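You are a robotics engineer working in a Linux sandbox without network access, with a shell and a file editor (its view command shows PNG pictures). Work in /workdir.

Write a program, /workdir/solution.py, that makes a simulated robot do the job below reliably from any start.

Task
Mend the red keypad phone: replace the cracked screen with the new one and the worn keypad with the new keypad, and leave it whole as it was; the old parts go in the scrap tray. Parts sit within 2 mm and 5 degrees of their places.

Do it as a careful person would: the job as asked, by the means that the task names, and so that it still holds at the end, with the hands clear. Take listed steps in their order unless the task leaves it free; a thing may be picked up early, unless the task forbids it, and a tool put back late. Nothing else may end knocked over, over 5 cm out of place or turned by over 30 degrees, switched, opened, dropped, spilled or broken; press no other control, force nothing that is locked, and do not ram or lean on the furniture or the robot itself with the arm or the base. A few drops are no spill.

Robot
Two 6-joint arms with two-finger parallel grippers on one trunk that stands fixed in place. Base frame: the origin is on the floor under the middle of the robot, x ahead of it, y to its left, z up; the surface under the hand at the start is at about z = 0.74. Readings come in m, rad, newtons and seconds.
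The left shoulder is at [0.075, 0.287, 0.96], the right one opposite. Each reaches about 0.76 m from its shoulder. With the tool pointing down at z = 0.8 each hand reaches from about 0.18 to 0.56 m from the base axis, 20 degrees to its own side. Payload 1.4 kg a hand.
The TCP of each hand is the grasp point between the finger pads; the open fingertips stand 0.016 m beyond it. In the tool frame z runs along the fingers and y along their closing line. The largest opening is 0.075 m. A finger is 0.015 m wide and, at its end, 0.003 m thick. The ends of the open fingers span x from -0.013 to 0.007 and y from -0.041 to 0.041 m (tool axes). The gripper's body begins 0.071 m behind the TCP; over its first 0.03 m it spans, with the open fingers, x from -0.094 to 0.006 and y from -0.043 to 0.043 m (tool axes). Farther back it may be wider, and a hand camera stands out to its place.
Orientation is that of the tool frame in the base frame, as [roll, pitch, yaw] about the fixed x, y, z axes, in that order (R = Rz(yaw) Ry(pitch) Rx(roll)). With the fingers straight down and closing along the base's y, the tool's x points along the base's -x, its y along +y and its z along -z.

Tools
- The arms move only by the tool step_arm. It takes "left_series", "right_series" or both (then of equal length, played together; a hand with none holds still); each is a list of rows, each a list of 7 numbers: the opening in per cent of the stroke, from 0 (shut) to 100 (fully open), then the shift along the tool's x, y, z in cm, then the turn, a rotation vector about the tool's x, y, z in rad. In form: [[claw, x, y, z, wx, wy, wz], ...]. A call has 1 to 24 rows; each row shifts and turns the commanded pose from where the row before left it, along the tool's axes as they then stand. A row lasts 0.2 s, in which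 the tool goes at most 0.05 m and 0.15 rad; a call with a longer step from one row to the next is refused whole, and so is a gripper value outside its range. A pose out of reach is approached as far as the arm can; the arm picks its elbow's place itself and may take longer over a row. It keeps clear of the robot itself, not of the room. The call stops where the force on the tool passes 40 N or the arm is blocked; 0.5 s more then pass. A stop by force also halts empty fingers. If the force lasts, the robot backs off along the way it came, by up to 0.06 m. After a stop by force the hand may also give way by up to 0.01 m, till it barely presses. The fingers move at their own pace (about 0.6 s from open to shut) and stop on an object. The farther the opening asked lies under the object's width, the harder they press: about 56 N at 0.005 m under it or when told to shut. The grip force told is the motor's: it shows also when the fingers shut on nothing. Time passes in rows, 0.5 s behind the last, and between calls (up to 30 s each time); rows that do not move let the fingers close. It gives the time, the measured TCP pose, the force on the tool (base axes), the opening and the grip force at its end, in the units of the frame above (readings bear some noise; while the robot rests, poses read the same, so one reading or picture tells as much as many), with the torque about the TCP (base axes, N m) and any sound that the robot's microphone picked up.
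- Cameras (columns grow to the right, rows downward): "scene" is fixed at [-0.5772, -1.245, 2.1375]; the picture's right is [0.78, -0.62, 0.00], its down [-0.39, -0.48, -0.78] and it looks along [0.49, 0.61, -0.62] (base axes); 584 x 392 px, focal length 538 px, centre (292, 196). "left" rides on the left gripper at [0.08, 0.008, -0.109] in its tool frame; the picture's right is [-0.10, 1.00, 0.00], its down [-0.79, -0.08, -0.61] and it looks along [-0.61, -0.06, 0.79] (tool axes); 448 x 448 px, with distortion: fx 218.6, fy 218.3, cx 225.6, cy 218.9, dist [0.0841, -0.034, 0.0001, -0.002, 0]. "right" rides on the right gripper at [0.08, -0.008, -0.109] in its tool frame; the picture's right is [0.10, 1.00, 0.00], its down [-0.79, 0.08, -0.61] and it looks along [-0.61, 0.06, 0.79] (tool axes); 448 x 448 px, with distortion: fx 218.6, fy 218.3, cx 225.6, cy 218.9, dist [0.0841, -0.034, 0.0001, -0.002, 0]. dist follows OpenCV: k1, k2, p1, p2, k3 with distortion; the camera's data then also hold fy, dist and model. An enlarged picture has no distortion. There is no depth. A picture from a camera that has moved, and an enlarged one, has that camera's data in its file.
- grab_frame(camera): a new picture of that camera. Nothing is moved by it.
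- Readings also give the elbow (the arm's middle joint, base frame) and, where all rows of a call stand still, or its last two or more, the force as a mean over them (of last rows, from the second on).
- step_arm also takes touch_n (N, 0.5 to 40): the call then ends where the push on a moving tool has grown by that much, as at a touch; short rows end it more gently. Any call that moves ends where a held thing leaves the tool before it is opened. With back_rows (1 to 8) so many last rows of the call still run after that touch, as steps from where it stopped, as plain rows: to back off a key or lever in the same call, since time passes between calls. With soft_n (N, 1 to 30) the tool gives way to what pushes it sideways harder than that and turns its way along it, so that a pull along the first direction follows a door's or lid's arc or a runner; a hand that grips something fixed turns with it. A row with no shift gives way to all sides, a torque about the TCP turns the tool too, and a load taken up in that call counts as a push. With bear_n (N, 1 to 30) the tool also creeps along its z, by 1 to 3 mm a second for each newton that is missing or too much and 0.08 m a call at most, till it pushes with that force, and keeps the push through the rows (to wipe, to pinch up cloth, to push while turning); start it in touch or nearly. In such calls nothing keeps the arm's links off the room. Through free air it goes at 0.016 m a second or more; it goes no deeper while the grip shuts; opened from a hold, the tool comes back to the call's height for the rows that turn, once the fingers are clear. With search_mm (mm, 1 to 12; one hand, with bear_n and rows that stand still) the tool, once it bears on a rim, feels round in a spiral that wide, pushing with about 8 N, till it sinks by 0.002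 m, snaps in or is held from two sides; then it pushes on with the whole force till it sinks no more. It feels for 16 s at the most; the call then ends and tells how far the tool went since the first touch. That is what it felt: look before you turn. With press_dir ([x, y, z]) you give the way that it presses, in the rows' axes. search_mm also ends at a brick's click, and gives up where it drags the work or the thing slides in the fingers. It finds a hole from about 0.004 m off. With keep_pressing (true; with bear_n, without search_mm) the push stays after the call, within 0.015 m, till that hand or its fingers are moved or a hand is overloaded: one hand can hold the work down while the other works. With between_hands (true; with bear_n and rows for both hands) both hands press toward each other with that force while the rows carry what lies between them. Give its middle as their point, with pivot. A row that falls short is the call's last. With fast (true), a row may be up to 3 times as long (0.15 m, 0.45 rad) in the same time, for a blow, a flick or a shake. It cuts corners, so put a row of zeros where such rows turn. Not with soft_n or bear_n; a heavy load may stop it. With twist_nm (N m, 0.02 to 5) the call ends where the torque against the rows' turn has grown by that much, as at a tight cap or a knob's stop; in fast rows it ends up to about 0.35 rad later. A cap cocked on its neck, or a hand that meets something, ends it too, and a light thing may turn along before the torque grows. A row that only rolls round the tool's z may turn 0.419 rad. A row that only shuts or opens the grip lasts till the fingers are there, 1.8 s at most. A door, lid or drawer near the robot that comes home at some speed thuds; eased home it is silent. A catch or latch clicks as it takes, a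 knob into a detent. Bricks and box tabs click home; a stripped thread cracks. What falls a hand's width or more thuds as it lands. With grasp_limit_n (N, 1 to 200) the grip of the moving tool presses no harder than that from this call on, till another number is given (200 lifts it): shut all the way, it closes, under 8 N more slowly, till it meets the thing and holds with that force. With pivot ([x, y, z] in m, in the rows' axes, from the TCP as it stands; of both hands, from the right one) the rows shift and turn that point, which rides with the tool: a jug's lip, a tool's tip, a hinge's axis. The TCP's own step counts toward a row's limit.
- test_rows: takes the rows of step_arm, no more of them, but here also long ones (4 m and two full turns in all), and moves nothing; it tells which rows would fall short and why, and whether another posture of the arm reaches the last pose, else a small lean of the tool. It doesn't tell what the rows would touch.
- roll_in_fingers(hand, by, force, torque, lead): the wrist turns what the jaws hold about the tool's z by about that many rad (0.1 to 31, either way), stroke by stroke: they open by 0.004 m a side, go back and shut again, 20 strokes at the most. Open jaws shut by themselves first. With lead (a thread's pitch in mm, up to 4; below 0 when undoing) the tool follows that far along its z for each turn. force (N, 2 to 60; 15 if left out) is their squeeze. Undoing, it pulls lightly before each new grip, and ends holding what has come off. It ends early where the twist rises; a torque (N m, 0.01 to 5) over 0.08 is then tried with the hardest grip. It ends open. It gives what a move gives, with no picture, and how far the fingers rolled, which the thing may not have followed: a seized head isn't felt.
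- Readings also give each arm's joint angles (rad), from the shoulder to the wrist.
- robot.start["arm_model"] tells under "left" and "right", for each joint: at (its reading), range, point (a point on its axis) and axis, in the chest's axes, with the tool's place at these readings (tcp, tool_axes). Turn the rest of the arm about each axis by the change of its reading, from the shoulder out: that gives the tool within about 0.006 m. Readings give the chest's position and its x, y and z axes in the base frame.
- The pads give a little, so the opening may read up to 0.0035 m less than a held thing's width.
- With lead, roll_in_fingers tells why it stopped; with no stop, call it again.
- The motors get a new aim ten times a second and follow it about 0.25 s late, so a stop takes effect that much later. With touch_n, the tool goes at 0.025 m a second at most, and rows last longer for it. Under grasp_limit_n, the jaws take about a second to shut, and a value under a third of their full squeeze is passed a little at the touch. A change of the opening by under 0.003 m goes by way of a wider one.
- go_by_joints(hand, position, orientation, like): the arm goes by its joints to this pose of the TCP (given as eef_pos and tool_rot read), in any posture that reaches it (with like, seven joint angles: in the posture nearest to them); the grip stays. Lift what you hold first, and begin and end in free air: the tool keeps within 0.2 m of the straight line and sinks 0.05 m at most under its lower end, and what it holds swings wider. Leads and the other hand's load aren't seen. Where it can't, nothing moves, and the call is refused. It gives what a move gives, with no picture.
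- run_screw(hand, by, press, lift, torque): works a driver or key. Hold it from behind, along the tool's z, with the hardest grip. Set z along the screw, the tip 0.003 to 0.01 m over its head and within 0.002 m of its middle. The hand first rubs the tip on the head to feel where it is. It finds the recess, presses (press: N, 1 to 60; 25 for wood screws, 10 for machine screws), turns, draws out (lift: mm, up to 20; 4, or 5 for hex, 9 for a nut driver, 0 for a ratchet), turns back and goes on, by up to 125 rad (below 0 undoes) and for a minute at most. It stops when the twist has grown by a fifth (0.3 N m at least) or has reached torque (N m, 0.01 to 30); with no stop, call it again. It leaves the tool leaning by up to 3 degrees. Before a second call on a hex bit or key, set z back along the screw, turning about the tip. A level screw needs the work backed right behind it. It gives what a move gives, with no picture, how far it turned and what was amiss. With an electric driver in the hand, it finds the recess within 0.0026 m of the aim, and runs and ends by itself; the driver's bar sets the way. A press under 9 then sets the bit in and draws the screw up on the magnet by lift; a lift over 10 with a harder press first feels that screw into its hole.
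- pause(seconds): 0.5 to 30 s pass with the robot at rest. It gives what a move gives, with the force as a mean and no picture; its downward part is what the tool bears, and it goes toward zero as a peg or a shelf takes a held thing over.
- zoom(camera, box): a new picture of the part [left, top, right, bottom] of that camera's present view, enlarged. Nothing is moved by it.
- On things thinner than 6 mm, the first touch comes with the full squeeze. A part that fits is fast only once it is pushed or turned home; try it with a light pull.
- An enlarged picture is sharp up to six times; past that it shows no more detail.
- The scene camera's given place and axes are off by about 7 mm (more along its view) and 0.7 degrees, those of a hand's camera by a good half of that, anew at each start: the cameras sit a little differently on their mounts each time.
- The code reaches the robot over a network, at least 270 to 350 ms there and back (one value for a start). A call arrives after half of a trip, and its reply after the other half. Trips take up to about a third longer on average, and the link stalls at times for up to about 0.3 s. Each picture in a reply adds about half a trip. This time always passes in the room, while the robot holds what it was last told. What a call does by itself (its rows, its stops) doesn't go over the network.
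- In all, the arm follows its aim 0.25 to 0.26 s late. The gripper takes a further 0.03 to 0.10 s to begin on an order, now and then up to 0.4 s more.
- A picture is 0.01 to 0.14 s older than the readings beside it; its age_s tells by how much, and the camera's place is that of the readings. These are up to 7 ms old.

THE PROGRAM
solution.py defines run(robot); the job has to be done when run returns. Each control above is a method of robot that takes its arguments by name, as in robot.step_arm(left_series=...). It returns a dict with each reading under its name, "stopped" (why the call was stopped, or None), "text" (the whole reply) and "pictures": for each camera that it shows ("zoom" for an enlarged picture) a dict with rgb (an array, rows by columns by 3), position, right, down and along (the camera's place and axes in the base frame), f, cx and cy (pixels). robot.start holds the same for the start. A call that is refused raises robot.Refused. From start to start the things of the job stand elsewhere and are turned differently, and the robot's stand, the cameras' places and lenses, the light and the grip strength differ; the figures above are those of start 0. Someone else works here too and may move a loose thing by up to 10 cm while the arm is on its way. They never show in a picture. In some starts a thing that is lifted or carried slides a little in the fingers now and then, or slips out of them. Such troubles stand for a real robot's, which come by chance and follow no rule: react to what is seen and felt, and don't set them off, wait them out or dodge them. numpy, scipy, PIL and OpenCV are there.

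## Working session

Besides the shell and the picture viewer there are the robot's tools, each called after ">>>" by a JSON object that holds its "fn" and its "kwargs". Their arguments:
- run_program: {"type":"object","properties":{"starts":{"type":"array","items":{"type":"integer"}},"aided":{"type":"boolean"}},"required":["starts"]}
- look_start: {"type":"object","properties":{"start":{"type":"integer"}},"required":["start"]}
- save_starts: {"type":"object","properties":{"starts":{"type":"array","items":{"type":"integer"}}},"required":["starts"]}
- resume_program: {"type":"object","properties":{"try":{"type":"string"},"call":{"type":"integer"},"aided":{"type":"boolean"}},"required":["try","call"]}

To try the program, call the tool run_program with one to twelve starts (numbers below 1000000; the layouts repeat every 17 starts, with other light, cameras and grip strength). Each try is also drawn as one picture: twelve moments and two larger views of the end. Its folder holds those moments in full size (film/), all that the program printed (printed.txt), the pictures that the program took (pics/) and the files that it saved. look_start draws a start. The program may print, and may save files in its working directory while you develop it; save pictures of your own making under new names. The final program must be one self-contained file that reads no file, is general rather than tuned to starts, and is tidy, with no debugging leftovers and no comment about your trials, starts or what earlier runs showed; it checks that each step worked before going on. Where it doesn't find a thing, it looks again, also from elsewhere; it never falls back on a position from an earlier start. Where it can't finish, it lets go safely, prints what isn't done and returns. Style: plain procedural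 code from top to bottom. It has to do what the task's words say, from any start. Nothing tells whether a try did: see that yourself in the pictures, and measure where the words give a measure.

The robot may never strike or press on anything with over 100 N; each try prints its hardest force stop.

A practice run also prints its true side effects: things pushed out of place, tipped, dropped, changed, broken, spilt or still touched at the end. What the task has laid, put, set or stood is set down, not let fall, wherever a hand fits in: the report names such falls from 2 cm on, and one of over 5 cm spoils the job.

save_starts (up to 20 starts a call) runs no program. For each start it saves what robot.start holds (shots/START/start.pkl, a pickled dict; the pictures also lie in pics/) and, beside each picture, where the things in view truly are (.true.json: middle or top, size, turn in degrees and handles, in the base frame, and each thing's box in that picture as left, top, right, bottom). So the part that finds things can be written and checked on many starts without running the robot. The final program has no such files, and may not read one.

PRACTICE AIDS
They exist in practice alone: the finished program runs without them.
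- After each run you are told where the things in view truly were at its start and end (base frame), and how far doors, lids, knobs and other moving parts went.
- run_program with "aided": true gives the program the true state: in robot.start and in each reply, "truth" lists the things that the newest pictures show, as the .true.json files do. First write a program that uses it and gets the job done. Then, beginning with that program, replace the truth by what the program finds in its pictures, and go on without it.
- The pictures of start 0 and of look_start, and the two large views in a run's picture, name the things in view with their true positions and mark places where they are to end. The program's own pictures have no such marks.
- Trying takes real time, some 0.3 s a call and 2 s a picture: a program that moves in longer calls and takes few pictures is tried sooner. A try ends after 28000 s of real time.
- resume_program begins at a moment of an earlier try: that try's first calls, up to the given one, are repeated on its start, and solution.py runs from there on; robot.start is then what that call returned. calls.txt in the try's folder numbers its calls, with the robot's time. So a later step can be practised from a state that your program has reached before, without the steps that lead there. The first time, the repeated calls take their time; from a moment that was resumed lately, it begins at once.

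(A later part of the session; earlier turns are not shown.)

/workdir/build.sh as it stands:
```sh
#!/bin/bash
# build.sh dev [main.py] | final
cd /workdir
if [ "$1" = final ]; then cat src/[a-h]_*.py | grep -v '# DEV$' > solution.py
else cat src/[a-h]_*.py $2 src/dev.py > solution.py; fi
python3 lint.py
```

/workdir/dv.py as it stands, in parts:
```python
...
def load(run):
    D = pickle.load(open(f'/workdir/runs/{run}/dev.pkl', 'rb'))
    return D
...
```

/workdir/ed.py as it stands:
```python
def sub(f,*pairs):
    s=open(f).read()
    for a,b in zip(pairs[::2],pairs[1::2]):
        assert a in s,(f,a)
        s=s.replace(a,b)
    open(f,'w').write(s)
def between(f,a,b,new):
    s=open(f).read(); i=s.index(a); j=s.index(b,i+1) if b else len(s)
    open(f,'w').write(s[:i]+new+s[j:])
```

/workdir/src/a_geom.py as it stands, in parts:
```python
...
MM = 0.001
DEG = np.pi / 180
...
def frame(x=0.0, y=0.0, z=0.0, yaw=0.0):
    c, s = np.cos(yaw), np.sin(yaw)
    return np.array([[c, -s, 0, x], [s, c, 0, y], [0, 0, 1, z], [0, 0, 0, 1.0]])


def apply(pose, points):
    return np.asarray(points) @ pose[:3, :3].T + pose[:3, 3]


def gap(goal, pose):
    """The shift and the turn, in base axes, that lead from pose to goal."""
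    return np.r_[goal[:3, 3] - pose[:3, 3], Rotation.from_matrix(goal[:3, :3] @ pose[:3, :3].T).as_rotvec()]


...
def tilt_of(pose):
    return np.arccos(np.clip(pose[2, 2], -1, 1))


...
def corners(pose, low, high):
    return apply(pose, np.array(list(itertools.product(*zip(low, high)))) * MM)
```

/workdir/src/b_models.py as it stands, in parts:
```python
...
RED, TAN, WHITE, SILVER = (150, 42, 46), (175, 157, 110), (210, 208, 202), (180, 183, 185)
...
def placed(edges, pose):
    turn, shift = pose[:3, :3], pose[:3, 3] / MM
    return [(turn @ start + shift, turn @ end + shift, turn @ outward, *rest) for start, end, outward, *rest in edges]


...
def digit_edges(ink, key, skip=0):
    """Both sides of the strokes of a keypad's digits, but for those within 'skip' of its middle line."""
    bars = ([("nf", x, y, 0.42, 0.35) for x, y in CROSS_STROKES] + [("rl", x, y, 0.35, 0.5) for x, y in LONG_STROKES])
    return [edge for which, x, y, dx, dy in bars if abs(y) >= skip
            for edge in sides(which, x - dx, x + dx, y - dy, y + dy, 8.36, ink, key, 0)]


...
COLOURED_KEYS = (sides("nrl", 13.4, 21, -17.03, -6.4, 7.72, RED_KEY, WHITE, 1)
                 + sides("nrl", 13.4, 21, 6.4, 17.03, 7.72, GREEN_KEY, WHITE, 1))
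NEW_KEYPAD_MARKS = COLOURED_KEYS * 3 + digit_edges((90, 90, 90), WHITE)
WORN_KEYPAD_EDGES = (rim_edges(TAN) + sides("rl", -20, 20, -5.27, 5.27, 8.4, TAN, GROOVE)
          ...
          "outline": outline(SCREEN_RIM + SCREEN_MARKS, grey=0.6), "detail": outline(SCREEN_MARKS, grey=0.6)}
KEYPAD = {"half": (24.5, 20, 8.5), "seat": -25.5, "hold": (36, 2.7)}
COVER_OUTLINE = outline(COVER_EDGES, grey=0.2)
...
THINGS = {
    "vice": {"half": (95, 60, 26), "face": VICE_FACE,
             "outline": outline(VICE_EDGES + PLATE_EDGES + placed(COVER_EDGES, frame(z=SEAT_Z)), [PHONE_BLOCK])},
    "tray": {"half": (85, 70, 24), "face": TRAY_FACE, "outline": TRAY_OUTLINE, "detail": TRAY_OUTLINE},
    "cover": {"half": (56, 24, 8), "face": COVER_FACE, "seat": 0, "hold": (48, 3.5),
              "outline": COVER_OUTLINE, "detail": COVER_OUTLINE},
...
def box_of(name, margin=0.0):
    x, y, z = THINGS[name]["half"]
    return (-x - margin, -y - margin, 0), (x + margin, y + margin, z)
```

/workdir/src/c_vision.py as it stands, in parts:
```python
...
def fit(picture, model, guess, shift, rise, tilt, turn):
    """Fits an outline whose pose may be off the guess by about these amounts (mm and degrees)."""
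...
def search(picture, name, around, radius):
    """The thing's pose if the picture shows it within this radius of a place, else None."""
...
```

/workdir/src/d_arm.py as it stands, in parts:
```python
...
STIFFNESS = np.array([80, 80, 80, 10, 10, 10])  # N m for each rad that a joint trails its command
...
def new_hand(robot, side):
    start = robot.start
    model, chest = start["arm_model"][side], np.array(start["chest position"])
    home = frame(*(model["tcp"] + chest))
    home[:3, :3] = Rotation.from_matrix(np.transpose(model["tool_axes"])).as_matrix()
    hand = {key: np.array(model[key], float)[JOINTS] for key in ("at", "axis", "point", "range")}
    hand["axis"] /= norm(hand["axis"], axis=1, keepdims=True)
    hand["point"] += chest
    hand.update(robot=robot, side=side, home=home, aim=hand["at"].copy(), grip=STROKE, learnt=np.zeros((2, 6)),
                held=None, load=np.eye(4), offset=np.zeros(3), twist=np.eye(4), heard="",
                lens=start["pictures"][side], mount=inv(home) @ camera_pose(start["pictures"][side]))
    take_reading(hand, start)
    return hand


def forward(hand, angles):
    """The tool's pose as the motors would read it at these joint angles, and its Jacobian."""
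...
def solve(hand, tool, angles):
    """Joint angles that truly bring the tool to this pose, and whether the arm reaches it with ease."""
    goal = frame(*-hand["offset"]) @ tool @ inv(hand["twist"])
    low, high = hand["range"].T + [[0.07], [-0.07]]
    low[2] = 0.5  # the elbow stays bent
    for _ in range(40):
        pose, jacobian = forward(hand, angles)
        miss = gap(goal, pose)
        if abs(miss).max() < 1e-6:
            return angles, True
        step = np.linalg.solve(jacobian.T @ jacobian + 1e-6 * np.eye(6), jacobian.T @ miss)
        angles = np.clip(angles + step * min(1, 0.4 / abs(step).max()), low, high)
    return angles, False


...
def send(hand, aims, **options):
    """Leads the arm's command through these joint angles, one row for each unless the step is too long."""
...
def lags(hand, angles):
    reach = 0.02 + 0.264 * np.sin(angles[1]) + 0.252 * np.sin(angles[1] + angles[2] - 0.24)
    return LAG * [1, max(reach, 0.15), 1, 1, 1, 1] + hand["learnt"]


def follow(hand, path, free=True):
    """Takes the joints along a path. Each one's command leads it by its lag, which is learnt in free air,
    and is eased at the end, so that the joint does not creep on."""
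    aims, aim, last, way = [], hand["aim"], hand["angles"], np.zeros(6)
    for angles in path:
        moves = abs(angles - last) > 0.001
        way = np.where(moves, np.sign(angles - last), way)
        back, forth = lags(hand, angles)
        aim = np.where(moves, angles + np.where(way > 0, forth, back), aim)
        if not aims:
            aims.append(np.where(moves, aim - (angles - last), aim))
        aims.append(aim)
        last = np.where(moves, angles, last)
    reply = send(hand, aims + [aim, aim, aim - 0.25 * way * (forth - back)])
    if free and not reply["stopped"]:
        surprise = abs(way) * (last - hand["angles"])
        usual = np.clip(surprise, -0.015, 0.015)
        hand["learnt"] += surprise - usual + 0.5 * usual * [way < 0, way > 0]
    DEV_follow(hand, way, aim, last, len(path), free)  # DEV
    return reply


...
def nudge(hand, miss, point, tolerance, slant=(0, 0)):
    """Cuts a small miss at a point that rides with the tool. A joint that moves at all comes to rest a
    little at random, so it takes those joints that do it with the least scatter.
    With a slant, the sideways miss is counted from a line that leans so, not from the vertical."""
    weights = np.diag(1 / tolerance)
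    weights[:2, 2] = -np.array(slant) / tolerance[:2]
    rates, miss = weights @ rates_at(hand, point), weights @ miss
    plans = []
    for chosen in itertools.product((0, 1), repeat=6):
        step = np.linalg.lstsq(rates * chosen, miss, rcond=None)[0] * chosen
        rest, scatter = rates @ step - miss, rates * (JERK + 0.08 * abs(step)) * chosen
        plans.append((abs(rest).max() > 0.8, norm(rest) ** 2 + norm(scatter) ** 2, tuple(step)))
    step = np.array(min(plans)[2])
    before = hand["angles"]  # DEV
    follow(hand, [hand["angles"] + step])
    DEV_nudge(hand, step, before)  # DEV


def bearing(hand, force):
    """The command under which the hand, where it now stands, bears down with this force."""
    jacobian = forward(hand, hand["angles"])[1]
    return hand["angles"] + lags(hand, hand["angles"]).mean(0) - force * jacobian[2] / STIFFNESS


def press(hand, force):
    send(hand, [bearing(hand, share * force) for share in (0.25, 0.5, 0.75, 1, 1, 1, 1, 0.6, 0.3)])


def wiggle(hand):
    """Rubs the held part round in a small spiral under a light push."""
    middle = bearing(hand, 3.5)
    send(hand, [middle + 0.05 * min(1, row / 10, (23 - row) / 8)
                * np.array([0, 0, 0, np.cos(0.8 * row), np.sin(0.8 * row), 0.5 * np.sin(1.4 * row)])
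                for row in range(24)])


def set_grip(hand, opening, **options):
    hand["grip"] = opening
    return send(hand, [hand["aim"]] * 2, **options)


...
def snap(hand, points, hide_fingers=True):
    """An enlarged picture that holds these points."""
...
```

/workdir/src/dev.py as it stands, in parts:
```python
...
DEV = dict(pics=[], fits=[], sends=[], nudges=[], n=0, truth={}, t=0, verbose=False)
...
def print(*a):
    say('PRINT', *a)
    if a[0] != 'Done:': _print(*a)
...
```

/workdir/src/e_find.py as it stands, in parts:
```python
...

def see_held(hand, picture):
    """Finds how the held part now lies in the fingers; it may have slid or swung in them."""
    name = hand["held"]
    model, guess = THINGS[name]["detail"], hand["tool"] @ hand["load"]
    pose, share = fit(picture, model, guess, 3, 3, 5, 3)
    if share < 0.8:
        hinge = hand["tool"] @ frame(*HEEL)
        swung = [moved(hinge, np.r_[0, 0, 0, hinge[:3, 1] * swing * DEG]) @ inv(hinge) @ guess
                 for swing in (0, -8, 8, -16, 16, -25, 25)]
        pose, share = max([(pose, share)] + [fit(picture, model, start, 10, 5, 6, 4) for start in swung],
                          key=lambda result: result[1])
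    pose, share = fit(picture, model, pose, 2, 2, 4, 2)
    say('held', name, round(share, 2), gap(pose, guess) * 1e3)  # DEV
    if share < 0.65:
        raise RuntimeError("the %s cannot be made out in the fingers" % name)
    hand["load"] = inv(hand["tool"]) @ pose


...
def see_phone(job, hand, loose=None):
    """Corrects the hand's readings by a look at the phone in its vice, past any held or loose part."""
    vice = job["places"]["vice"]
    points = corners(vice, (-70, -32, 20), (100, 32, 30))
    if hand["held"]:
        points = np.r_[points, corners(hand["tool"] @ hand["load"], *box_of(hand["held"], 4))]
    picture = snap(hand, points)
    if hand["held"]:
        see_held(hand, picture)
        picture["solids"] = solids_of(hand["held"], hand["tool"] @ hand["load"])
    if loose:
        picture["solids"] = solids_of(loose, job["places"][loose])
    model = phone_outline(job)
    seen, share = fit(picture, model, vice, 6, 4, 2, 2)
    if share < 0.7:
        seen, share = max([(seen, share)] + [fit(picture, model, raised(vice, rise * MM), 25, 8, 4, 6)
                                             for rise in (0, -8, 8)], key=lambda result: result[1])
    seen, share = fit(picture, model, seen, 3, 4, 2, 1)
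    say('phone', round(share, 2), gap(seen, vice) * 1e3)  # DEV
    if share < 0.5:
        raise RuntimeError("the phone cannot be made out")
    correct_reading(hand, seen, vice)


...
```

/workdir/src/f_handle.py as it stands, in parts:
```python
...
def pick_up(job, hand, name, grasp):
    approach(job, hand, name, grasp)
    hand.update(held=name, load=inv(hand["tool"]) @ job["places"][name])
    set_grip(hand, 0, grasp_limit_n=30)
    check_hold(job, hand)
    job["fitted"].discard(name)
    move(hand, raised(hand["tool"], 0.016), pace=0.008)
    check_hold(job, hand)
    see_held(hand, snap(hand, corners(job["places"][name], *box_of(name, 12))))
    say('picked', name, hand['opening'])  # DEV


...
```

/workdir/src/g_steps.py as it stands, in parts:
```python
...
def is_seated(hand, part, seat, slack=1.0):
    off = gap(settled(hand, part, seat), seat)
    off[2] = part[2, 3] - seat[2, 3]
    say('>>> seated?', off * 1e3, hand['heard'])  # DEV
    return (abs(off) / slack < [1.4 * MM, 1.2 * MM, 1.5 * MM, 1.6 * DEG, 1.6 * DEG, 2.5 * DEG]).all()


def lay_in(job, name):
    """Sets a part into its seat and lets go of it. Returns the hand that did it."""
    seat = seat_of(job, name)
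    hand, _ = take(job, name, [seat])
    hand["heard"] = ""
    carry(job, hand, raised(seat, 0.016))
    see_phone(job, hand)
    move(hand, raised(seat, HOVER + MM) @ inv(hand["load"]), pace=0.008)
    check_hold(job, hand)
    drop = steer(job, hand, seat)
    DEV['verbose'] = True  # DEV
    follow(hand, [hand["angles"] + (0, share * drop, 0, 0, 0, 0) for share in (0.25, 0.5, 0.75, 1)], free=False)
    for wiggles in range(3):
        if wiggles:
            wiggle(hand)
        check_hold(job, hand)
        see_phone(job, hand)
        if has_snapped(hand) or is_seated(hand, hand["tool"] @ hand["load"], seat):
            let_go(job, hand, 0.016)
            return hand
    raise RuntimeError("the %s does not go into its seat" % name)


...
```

```bash
cd /workdir && cat > pr <<'EOF'
#!/bin/bash
# pr RUN [from to]
grep -v '^ *$' /workdir/runs/$1/log.txt | grep -v "REPLY step_arm \['stops so far[^']*'\] None" | awk -v a=${2:-0} -v b=${3:-99999} '{n=substr($1,2)+0; if (substr($1,1,1)!="[" || (n>=a && n<=b)) print}' | sed -E 's/ +/ /g' | cut -c1-200
EOF
./pr 017_start0 110 165; echo; ./pr 017_start14 145 165; echo; ./pr 017_start16 217 232
```

```text
[110 220s] look_around new keypad right [ 407.6 -212.9 740. ] 0.1545 [ 1.1 22.2 10.3 -11.9 -57.1 23.2]
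[110 220s] choose new keypad right 10 0
[112 225s] sight new keypad 1.0 [-0.8 0.6 0.8 2.7 49.1 9.1]
[112 225s] miss [ 0.4 1.4 -28.7 2.2 51.2 15.9]
[114 229s] sight new keypad 1.0 [ 0.8 -1.3 0.3 5.1 -0.2 -3.9]
[114 229s] miss [ -0.7 -1.4 -13.8 4. 4.3 -4.8]
[116 232s] sight new keypad 1.0 [-0.2 -0.1 -0.4 -0.9 1.4 -0.4]
[116 232s] miss [ 0.3 -0.4 0.2 -2.1 -0.7 -1. ]
[119 237s] held new keypad 1.0 [ 0. 0.4 0. 0.4 -1.7 -0.6]
[119 237s] picked new keypad 0.035
[121 243s] held new keypad 0.99 [ 0.1 0. -0. 0.7 -0.5 -0.4]
[121 243s] phone 0.77 [-0.5 2.2 -1. -3.5 0.1 0.5]
[123 246s] held new keypad 0.99 [-0. 0. -0. 0.3 1.3 0.2]
[123 246s] phone 0.83 [ 0.2 0. -0.2 -0.3 -0.6 -0.6]
[123 246s] miss [ 0.9 1.7 -0.7 4.2 -10.8 2. ]
[125 249s] held new keypad 0.99 [-0. -0. 0. 0. 0.5 0.2]
[125 249s] phone 0.83 [-0.5 0.9 0.2 3.7 2.4 0.9]
[125 249s] miss [ 0.9 1.4 -0.8 4. -10.7 1.8]
[127 251s] held new keypad 0.99 [ 0.1 0. -0. -0.3 -1.3 -0.4]
[127 251s] phone 0.83 [ 0.2 -0.1 -0. 0.6 -0.6 -0.3]
[127 251s] miss [ 0.5 0.7 -0.9 2.6 -8.2 3.7]
[129 254s] held new keypad 0.99 [-0. -0. 0. 0.7 0.1 -0.1]
[129 254s] phone 0.82 [-0. -0.2 0.1 -0.1 -0.1 -0.1]
[129 254s] miss [-0. -0.2 -0.9 -0.2 -6.1 3.9]
[130 258s] send right 8 heel [379.7 7.2 776. ] lag [ 5.4 20.8 -12.6 -7. -9.4 7.8] F [-3.8, -4.4, 1.2] op 0.035 27.6
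[131 258s] held new keypad 0.99 [ 0. 0. -0.1 -0.3 -1.2 0.2]
[131 258s] phone 0.84 [ 0.2 -0.1 -0.3 -1. 0.2 0.4]
[131 258s] >>> seated? [ 3.1 1.6 2.8 4.1 1.1 -3.1] 
[132 264s] send right 24 heel [379.3 6.4 776.2] lag [ 1.2 13.5 -0.7 -1.2 1.6 0.1] F [1.3, -0.1, 1.3] op 0.035 27.2
[133 264s] held new keypad 0.99 [ 0. 0. 0. -0.4 -1.1 0.4]
[133 264s] phone 0.83 [ 0.3 -0.5 0.3 -0.3 -1.3 -0.4]
[133 264s] >>> seated? [ 2.4 1.1 2.5 0.9 1.5 -2.9] 
[134 271s] send right 24 heel [379.1 6.1 775.4] lag [ 2.9 12. 0. -0.5 5.1 0. ] F [0.6, 1.6, 0.8] op 0.035 27.7
[135 271s] held new keypad 0.99 [-0. -0. 0. -0.2 0.3 -0.2]
[135 271s] phone 0.83 [ 0.7 -0.7 -0.2 -0.2 -0.2 -2.7]
[135 271s] >>> seated? [ 1.3 0.9 2.1 0.5 4.6 -2.3] 
[135 271s] PRINT Trying again: the new keypad does not go into its seat
[138 276s] held new keypad 0.99 [ 0. -0. 0. -0.1 -0. -0.3]
[138 276s] phone 0.81 [ 1.2 -0.8 1. -1.3 -2.8 -2.4]
[140 279s] held new keypad 0.99 [ 0. 0. -0.1 0.4 -0.4 -0.1]
[140 279s] phone 0.83 [-0.4 -0.4 -0.9 -1.1 2.2 -0.3]
[140 279s] miss [ 0.1 0.1 -1.8 3.1 -4.5 -0. ]
[142 282s] held new keypad 0.99 [ 0. 0. 0. 0.6 -0.1 0.3]
[142 282s] phone 0.82 [-0.1 -0. 0. 0.4 -0.3 0.1]
[142 282s] miss [ 0.2 0.3 -1.3 3.8 -4.6 -0. ]
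[144 285s] held new keypad 0.99 [-0.1 -0. 0.1 -0.8 0.7 0.2]
[144 285s] phone 0.82 [ 0.1 -0.1 -0. -0.3 0.4 -0.9]
[144 285s] miss [ 0.4 0.5 -0.2 4.2 -5.7 2.4]
[146 287s] held new keypad 0.99 [ 0. -0. -0. 0.6 0.8 -0.4]
[146 287s] phone 0.82 [-0.4 0.4 0.1 -0. -0.2 0.9]
[146 287s] miss [ 0.3 0.4 0.1 3.3 -6.3 6. ]
[147 291s] send right 8 heel [378.9 5.5 775. ] lag [-0.9 20.3 3.2 -8.1 9.4 9.3] F [-1.8, 0.2, 0.8] op 0.035 27.4
[148 291s] held new keypad 0.99 [ 0. 0. -0. -0.5 -1.8 -0.2]
[148 291s] phone 0.83 [ 0.2 -0.2 -0.1 0.1 0.4 -0.5]
[148 291s] >>> seated? [ 1.3 -0.2 1.7 -3.2 3.3 -6.3] 
[149 297s] send right 24 heel [378.2 6.4 775. ] lag [ 1.1 13.3 2.4 1.6 7.6 0.9] F [0.1, -0.4, 0.2] op 0.035 28.0
[150 297s] held new keypad 0.99 [ 0. 0. -0. 0.7 0.4 0.3]
[150 297s] phone 0.81 [-0.2 0.2 0.1 0.9 0.6 1.7]
[150 297s] >>> seated? [ 0.8 0.4 1.3 -0. 5. -7.2] 
[151 300s] send right 2 heel [378.2 6.6 774.8] lag [-0.5 13.4 2.2 2. 5.9 0.2] F [-0.2, -0.1, 1.2] op 0.049 0.0
[152 302s] send right 8 heel [378.7 6.5 791.4] lag [ 1.1 -26.1 -7.3 6.9 7.5 0.9] F [0.6, 1.0, -1.9] op 0.049 0.1
[153 302s] phone 0.83 [ 0.2 0.2 0.6 0.1 -0.3 -0.5]
[154 302s] sight new keypad 1.0 [ -0.2 -0.3 -0.4 -2.6 -18.2 3.6]
[154 302s] >>> seated? [ 0.1 0.1 0.9 -2.5 -13.2 -3.5] 
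[154 302s] PRINT Done: fit the new keypad
[154 302s] choose cover left 10 0
[157 314s] sight cover 0.98 [-0.7 0.1 0.1 7.8 -5.7 -4.2]
[157 314s] miss [ -0. 0.2 -29.5 6. -7.1 -4.5]
[159 317s] sight cover 0.97 [ 0. 0. -0. 1. -0.4 -1.8]
[159 317s] miss [ -0.6 0. -14.8 3.9 -0.7 -3.5]
[161 320s] sight cover 0.97 [-0.2 -0.2 -0. -0. -0.6 0.1]
[161 320s] miss [-1.5 -0.5 -0.7 0.6 5.1 -1.4]
[164 326s] held cover 1.0 [-0.2 0.4 0.4 -2.6 4.3 0.6]
[164 326s] picked cover 0.047

[147 273s] sight cover 0.04 [ 0.3 6.7 -0.8 -0.6 -2.8 2.6]
[148 273s] look_around cover left [349.9 65.4 737.4] 0.166 [ 83.9 2.1 0.2 1.6 -1.6 -58.4]
[149 273s] sight cover 1.0 [ 0.7 -0.2 -0.4 2. -5.6 0. ]
[149 273s] miss [ 86.2 0.2 -29.1 -13.7 -2.9 -5.1]
[149 273s] PRINT Trying again: the cover has moved
[150 278s] choose cover left 10 0
[152 283s] sight cover 1.0 [-0.4 6.2 -0.2 -0.2 -1.5 4.9]
[152 283s] miss [ -0.2 5.1 -28.7 -4.1 -1.6 1.4]
[154 286s] sight cover 0.99 [-0.3 -0. -0.4 3.4 -0.2 0.3]
[154 286s] miss [ -0.5 0.2 -14.6 3.5 3.1 5. ]
[156 289s] sight cover 0.99 [ 0.4 0.4 0.2 3.7 -1.8 3. ]
[156 289s] miss [-1.1 0.5 -1.3 3.7 1.9 4.9]
[158 292s] sight cover 0.99 [-0. -0.3 0. 0.2 -0.2 -0. ]
[158 292s] miss [-0.4 0.2 -0.6 4. -0.2 -3. ]
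[161 297s] held cover 1.0 [-0.2 -0.2 0.4 -1.9 2.7 1.1]
[161 297s] picked cover 0.047
[163 302s] held cover 1.0 [-0.1 -0. 0. -1.8 0.9 -0.2]
[163 302s] phone 0.91 [-0.4 -2. 0.3 -7.7 -0.3 -3. ]
[165 305s] held cover 1.0 [-0.1 0. 0.1 1. 0.7 0.1]
[165 305s] phone 0.93 [ 0.3 -0.4 0.4 -0.7 -16.8 0.9]
[165 305s] miss [ 0.2 -1.9 0.7 -9.9 -23.7 -2.8]

[217 361s] sight new screen 1.0 [-0.6 0.2 -0.4 10. -3.8 1.2]
[217 361s] >>> seated? [ 0.2 -0.2 0.5 0.8 1.3 -0.5] 
[217 361s] PRINT Done: fit the new screen
[220 370s] look_around new keypad right [ 454.3 -208.8 740. ] 0.1545 [ -5.5 -32.5 18.6 33.7 -47.9 477.3]
[220 370s] choose new keypad right 10 0
[222 377s] sight new keypad 1.0 [ -1. -1.7 -5.7 -27.6 -4.5 -9.8]
[222 377s] miss [ 4.1 -26.8 -37.7 -49.7 -2.5 -15.8]
[224 380s] sight new keypad 1.0 [-0.1 -1.2 0.4 -7.6 0.1 -1.6]
[224 380s] miss [ 4.2 -16. -14.5 -47.2 -2.3 -15.1]
[226 383s] sight new keypad 0.13 [ -2.2 -10.5 -0.7 3.2 7.7 37.5]
[227 383s] look_around new keypad right [ 447.7 -244.2 753.3] 0.1345 None
[227 383s] PRINT Trying again: the new keypad is not where it was
[230 395s] look_around new keypad right [ 447.7 -244.2 753.3] 0.1545 [ 1.9 -7.6 9.5 -25.9 -4.2 463.3]
[230 395s] choose new keypad right 10 0
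[232 401s] sight new keypad 1.0 [ 1. 3.5 -9.9 34.8 -37. 27.1]
[232 401s] miss [ 20.5 -3.2 -28.9 62.8 -97.7 -8.8]
```

```bash
cd /workdir && cat > st.py <<'EOF'
"""summary of the seatings: last miss, then each seated? line"""
import sys,re,glob
for pat in sys.argv[1:]:
  for f in sorted(glob.glob(f'runs/{pat}*/log.txt')):
    out=[];held=None;miss=None;fresh=False
    for l in open(f):
        m=re.search(r'held (.*?) [01]\.',l)
        if m: held=m.group(1)
        v=lambda:[float(x) for x in re.findall(r'-?\d+\.\d*',l.split('[')[-1].split(']')[0])]
        if ' miss ' in l: miss=v();fresh=True
        if 'seated?' in l:
            if fresh: out.append(f"\n{f.split('/')[1][:3]}.{f.split('/')[1][9:]:>3} {held[-6:]:6} aim {miss[0]:4.1f} {miss[1]:4.1f} ->"); fresh=False
            w=v(); out.append(f" [{w[0]:4.1f} {w[1]:4.1f} {w[2]:4.1f} {w[3]:3.0f} {w[4]:3.0f}]"+('S' if 'snap' in l else ''))
    print(''.join(out),end='')
EOF
python3 st.py 013 014 016 017 | sort -k2,2 -s | awk '{k=$0; sub(/^[0-9]+\. *[0-9]+ +/,"",k); print substr(k,1,6) "|" $0}' | sort -s -t'|' -k1,1 | cut -d'|' -f2 | cut -c1-170
```

```text
017.  0 cover  aim -0.6  0.1 -> [ 0.1  0.1 -0.1   0  14] [ 0.6  0.0  0.5   5 -16] [-0.6 -0.1 -0.7   8  -5]S
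017.  1 cover  aim  0.4  0.0 -> [ 0.1  0.2  0.6   4  16] [-0.0  0.2  0.4   6  -4] [-0.4 -0.1 -1.2   6 -16]S
017.  5 cover  aim -0.3  0.2 -> [-0.6  0.1 -0.1  11  15] [ 0.1 -0.3  0.3   7 -12] [-0.6 -0.3 -0.8   6  -9]S
016.  8 cover  aim -0.4  0.4 -> [ 4.4 -0.8  3.4  -0  14] [-0.9  0.3 -1.0   7   8]S [-0.9  0.3 -0.9   8   8]S [-0.9  0.3 -0.9   8   7]S
016.  8 cover  aim -0.3 -0.2 -> [-0.9  0.3 -0.9   7   8]S [-0.9  0.4 -0.9   8   9]S [-0.9  0.3 -0.9   7   8]S [-0.8  0.3 -0.8   8   8]S
016.  8 cover  aim  0.1  0.1 -> [-0.8  0.3 -0.9   4  10]S [-0.8  0.4 -0.8   5   9]S [-0.8  0.3 -0.9   7   7]S [-0.9  0.3 -0.8   8   8]S
016.  8 cover  aim  0.1 -0.4 -> [-0.8  0.4 -0.8  10   7]S [-0.8  0.3 -0.9   9   7]S [-0.9  0.3 -0.9   9   8]S [-0.9  0.3 -0.9   8   9]S
016.  8 cover  aim -0.2  0.4 -> [-0.9  0.5 -1.0   7  10]S [-0.8  0.5 -1.0   7   9]S [-0.8  0.5 -0.9   8   8]S [-0.8  0.5 -1.0   8   8]S
016.  8 cover  aim  0.1  0.2 -> [-0.9  0.5 -1.0   7  10]S [-0.8  0.5 -1.0   8   9]S [-0.8  0.5 -1.0   6   8]S [-0.8  0.5 -1.0   8   9]S
016.  8 cover  aim -0.4 -0.2 -> [-0.0  0.6  0.0   8   8] [-0.8  0.5 -1.0  10   9]S [-0.9  0.5 -1.0   9   9]S [-0.8  0.5 -1.0  10   9]S
016.  8 cover  aim  0.1  0.2 -> [ 1.5 -0.2  0.8   7  10] [-0.9  0.4 -0.9   7   9]S [-0.9  0.4 -1.1   6   9]S [-0.9  0.4 -0.9   7   8]S
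017.  9 cover  aim  0.1  0.5 -> [-0.4 -0.2 -0.1 -14  -4] [ 0.8  0.3  0.2  10 -12] [-0.4  0.3 -0.8  12  -4]S
016. 14 cover  aim  0.2 -0.5 -> [ 0.4  0.4  0.8   4  20] [-0.4  0.5  0.0   5  20] [-0.7  0.1 -1.0   4  13]S [-0.8  0.2 -0.7   7  18]S
016. 14 cover  aim  0.3 -0.4 -> [ 0.1  0.4  0.5 -14  -2] [ 0.1  0.4  0.5 -12  -2] [-0.4 -0.0 -1.0  -3   1]S [-0.5 -0.0 -1.1   6   2]S
016. 14 cover  aim  0.2 -0.0 -> [-0.2  0.1  0.2   2  17] [-0.9  0.2 -0.6   2  16]S [-0.9  0.2 -0.7   6  17]S [-0.9  0.2 -0.8   6  15]S
016. 14 cover  aim -0.3  0.3 -> [-0.0  0.2  0.2  10  13] [-1.2  0.2 -0.6  11  21]S [-1.3  0.2 -0.5  11  26]S [-1.3  0.2 -0.5  11  25]S
017. 14 cover  aim -0.3 -0.4 -> [ 2.5  0.4  3.0   6  11] [ 1.6  2.1  1.6   9   4] [ 1.1  0.7  1.2   4   6] [ 0.2 -0.2  0.3   4 -12] [-0.8  0.1 -1.1   4 -11]S
017. 16 cover  aim  0.0 -0.1 -> [-0.4  0.3 -0.1   2  16] [ 0.3 -0.1  0.4   5 -13] [-0.5  0.1 -0.5   2  -4]S
017.  0 keypad aim -0.0 -0.2 -> [ 3.1  1.6  2.8   4   1] [ 2.4  1.1  2.5   1   2] [ 1.3  0.9  2.1   0   5]
017.  0 keypad aim  0.3  0.4 -> [ 1.3 -0.2  1.7  -3   3] [ 0.8  0.4  1.3  -0   5] [ 0.1  0.1  0.9  -2 -13]
017.  1 keypad aim  0.1 -0.2 -> [ 1.3  0.5  1.8  -1   4] [ 0.3 -0.2  1.2  -5   5] [-0.0 -0.3  1.2  -2  -2]
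017.  5 keypad aim -0.2  0.1 -> [ 0.3 -0.3  1.4   0   2] [-0.1 -0.3  1.0  -5 -18]
014.  8 keypad aim  0.2  0.1 -> [ 1.6  0.1  1.4   2   8] [ 1.6  0.2  1.4   1   8] [ 1.1  0.3  1.2   4  13] [-0.1  0.0  0.8  -2  42]
016.  8 keypad aim  0.3  0.4 -> [ 0.9  0.1  0.8  -5  -2] [ 0.9  0.2  0.8  -5  -4] [ 4.8  2.3  2.6  -3  -9]
016.  8 keypad aim  0.2 -0.1 -> [ 0.6  0.2  1.2   6   1] [ 0.7  0.2  1.1   5   0] [ 0.3  0.2  0.8  -3 -14]
017.  9 keypad aim -0.3  0.1 -> [ 1.6 -0.1  1.6   7   0] [ 0.7  0.1  1.2   8   1] [ 0.2  0.1  0.8  -2 -12]
013. 11 keypad aim  0.3  0.4 -> [ 4.4  1.4  2.1   3  -8] [ 3.0  0.5  1.8   1  -2] [ 0.1 -0.1  0.4   2   1] [-0.3 -0.1  0.5  -0   6]
016. 14 keypad aim  0.0 -0.3 -> [ 0.9  0.3  1.7  -2  -4] [ 0.8  0.2  1.6  -2  -0] [ 0.6 -0.1  1.3  -5  -2] [ 0.3 -0.1  0.9  -7 -20]
017. 14 keypad aim  0.2 -0.3 -> [ 0.6  0.2  1.5 -13  -2] [ 0.2  0.1  0.9  -8 -22]
014. 15 keypad aim -0.4  0.1 -> [-0.0 -0.2  0.4  -8   5] [ 0.1 -0.1  0.4 -10   3] [-0.2 -0.1  0.3  -0  15]
017. 16 keypad aim  0.4  0.4 -> [ 0.5 -0.1  0.7   9  -9] [ 0.0 -0.2  0.6  -2 -14]
017.  0 screen aim -0.1 -0.4 -> [ 2.9  1.1  2.7 -12  -2] [ 1.8 -0.6  1.7 -20  -4] [ 0.8 -0.2  1.0 -17  -2] [ 0.3 -0.2  0.6  -1   2]
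017.  1 screen aim  0.3 -0.3 -> [ 1.7  0.8  1.6  -5   8] [ 1.4 -0.3  1.3 -13   7] [ 0.4 -0.4  0.9 -14  10] [ 0.5  0.3  0.7  -1   2]
017.  5 screen aim -0.3  0.3 -> [ 0.7 -0.2  0.6  -8  -1] [ 0.4 -0.2  0.6  -2   1]
014.  8 screen aim  0.3 -0.2 -> [ 1.1  0.4  0.5   9   0] [ 1.1  0.3  0.3  10  -1] [-1.1  0.1 -0.2   0   2]
016.  8 screen aim -0.1 -0.1 -> [ 0.9 -0.1  0.5  -2  -1] [ 0.8  0.0  0.4  -2  -1] [-0.0  0.0  0.3   1   3]
017.  9 screen aim -0.5 -0.0 -> [ 1.5 -0.1  0.8 -15  -5] [ 0.3  0.0  0.5 -10  -0] [-0.1 -0.1  0.4   2   3]
013. 11 screen aim  0.5  0.0 -> [ 2.1  0.5  1.0  11  -6] [ 1.7  0.4  0.9  10  -4] [ 0.6 -0.1  0.4  10  -4] [-0.5 -0.2  0.2   0   5]
016. 14 screen aim  0.0 -0.3 -> [ 0.2  0.4  0.6   0  12] [ 0.1  0.4  0.6  -1  13] [-0.1  0.1  0.5  -1   1]
017. 14 screen aim  0.3  0.1 -> [ 0.1 -0.2  0.7   0   7] [-0.1 -0.3  0.5  -2   1]
014. 15 screen aim -0.5  0.4 -> [ 0.6 -0.4  0.3  -1  13] [ 0.7 -0.4  0.4   0  14] [ 0.2 -0.3  0.3   1   2]
017. 16 screen aim  0.3 -0.2 -> [ 1.2 -0.5  0.9  -9   5] [ 0.2 -0.2  0.5   1   1]
```

```bash
cd /workdir && cat > t33.py <<'EOF'
from dv import *
import collections
R=collections.defaultdict(list)
for pat in sys.argv[1:]:
  for run in sorted(glob.glob(f'runs/{pat}*')):
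    D=load(run[5:]); per=collections.defaultdict(list); held=None
    for p in D['pics']:
        tag=str(p['tag']); name={'fit_in new screen':'new screen','fit_in new keypad':'new keypad','close_up':'cover'}.get(tag)
        if not name or not p.get('fits') or abs(p['opening']/MM-THINGS[name]['hold'][0])>3: continue
        n=len(THINGS[name]['detail']['at'])
        hs=[f for f in p['fits'] if len(f['model']['at'])==n]; ps=[f for f in p['fits'] if len(f['model']['at'])!=n]
        if hs: held=inv(p['tool'])@hs[-1]['pose']
        if not ps or held is None or ps[-1]['share']<.7: continue
        rel=inv(ps[-1]['pose'])@p['tool']@held
        t=p['truth']['red front cover' if name=='cover' else name]; b=p['truth']['keypad phone body']
        if t['tilt']>1 or tilt_of(rel)>0.035: continue
        h=t['size'][2]; h={'new screen':.005,'new keypad':.0085,'cover':.008}[name]
        c=apply(rel,[0,0,h/2]); e=c-(np.array(t['centre'])-[b['centre'][0],b['centre'][1],.74])
        per[name].append(np.r_[e*1e3,p['side']=='left'])
    for k,v in per.items(): R[k].append(np.mean(v,0)); print(run[5:],k,len(v),np.mean(v,0))
for k,v in R.items(): print(k,np.mean(v,0),np.std(v,0))
EOF
python3 t33.py 016 017 | sort -k3,3 -s
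```

```text
cover [ 0.04  0.11 -1.    1.  ] [0.12 0.09 0.17 0.  ]
017_start16 cover 4 [-0.01  0.26 -1.03  1.  ]
017_start9 cover 4 [ 0.17  0.09 -1.15  1.  ]
017_start1 cover 5 [ 0.03  0.11 -1.03  1.  ]
017_start5 cover 5 [-0.13  0.   -0.92  1.  ]
017_start14 cover 7 [ 0.23  0.01 -1.18  1.  ]
017_start0 cover 8 [-0.03  0.18 -0.67  1.  ]
new screen [-0.05  0.11  0.21  0.12] [0.23 0.17 0.24 0.33]
new keypad [-0.43  0.12  0.77  0.17] [0.15 0.09 0.25 0.34]
016_start14 new keypad 10 [-0.3   0.22  0.77  0.  ]
016_start8 new keypad 19 [-0.46  0.15  0.56  0.37]
017_start0 new keypad 15 [-0.61  0.1   0.79  0.  ]
017_start1 new keypad 7 [-0.66 -0.05  0.89  0.  ]
017_start14 new keypad 6 [-0.36  0.19  0.99  0.  ]
017_start16 new keypad 7 [-0.16  0.05  0.37  0.  ]
017_start5 new keypad 8 [-0.41  0.21  1.2   0.  ]
017_start9 new keypad 5 [-0.5   0.05  0.56  1.  ]
016_start14 new screen 6 [ 0.14  0.37 -0.11  0.  ]
016_start8 new screen 9 [0.01 0.32 0.07 0.  ]
017_start0 new screen 9 [-0.22 -0.03  0.56  0.  ]
017_start1 new screen 10 [-0.22  0.23  0.6   0.  ]
017_start14 new screen 4 [ 0.04 -0.14 -0.01  0.  ]
017_start16 new screen 5 [0.37 0.11 0.1  1.  ]
017_start5 new screen 6 [-0.16  0.07  0.27  0.  ]
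017_start9 new screen 8 [-0.39 -0.02  0.21  0.  ]
```

```bash
cd /workdir && cat > e1.py <<'EOF'
from ed import *
sub('src/b_models.py',
'NEW_KEYPAD_MARKS = COLOURED_KEYS * 3 + digit_edges((90, 90, 90), WHITE)',
'NEW_KEYPAD_MARKS = placed(COLOURED_KEYS * 3 + digit_edges((90, 90, 90), WHITE), frame(-0.45 * MM, 0, 0.8 * MM))',
'KEYPAD = {"half": (24.5, 20, 8.5), "seat": -25.5, "hold": (36, 2.7)}','KEYPAD = {"half": (24.5, 20, 9), "seat": -25.5, "hold": (36, 2.8)}')
sub('src/d_arm.py',
'''    hand["point"] += chest
''','''    hand["point"] += chest
    hand["range"][2, 0] = 0.4  # the elbow stays bent
''',
'''    low, high = hand["range"].T + [[0.07], [-0.07]]
    low[2] = 0.5  # the elbow stays bent
''','''    low, high = hand["range"].T + [[0.1], [-0.07]]
''',
'''        hand["learnt"] += surprise - usual + 0.5 * usual * [way < 0, way > 0]
''','''        hand["learnt"] = np.clip(hand["learnt"] + 0.5 * usual * [way < 0, way > 0], -0.03, 0.03)
        hand["aim"] = hand["aim"] - (surprise - usual)  # so far off, the command cannot be where it was reckoned
''',
'''    before = hand["angles"]  # DEV
''','''    if (abs(hand["angles"] + step - hand["range"].mean(1)) > np.ptp(hand["range"], axis=1) / 2 - 0.03).any():
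        raise RuntimeError("the %s arm is at the end of its reach" % hand["side"])
    before = hand["angles"]  # DEV
''')
between('src/d_arm.py','def bearing(','def set_grip(','''def bearing(hand, force):
    """The command under which the hand, where it now stands, pushes with this force."""
    jacobian = forward(hand, hand["angles"])[1]
    return hand["angles"] + lags(hand, hand["angles"]).mean(0) + force @ jacobian[:3] / STIFFNESS


def press(hand, force):
    send(hand, [bearing(hand, (0, 0, -share * force)) for share in (0.25, 0.5, 0.75, 1, 1, 1, 1, 0.6, 0.3)])


def wiggle(hand, miss):
    """Rubs the held part round in a small spiral under a light push, urging it along the miss."""
    middle = bearing(hand, np.r_[1.2 * miss[:2] / max(norm(miss[:2]), MM), -3.5])
    rest = bearing(hand, (0, 0, -3.5))
    sizes = [min(1, row / 10, (23 - row) / 8) for row in range(24)]
    send(hand, [rest + (middle - rest) * min(1, 2 * size)
                + 0.05 * size * np.array([0, 0, 0, np.cos(0.8 * row), np.sin(0.8 * row), 0.5 * np.sin(1.4 * row)])
                for row, size in enumerate(sizes)])


''')
sub('src/e_find.py',
'def see_held(hand, picture):','def see_held(hand):',
'''    pose, share = fit(picture, model, guess, 3, 3, 5, 3)
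''','''    picture = snap(hand, corners(guess, *box_of(name, 9)))
    pose, share = fit(picture, model, guess, 3, 3, 5, 3)
''',
'''    points = corners(vice, (-70, -32, 20), (100, 32, 30))
    if hand["held"]:
        points = np.r_[points, corners(hand["tool"] @ hand["load"], *box_of(hand["held"], 4))]
    picture = snap(hand, points)
    if hand["held"]:
        see_held(hand, picture)
''','''    if hand["held"]:
        see_held(hand)
    picture = snap(hand, corners(vice, (-70, -32, 20), (100, 32, 30)))
    if hand["held"]:
''')
sub('src/f_handle.py','see_held(hand, snap(hand, corners(job["places"][name], *box_of(name, 12))))','see_held(hand)')
sub('src/g_steps.py','            wiggle(hand)\n','            wiggle(hand, gap(seat, hand["tool"] @ hand["load"]))\n',
'[1.4 * MM, 1.2 * MM, 1.5 * MM, 1.6 * DEG','[1.4 * MM, 1.2 * MM, 1.2 * MM, 1.6 * DEG')
EOF
python3 e1.py && ./build.sh dev
```

```text
(no output)
```

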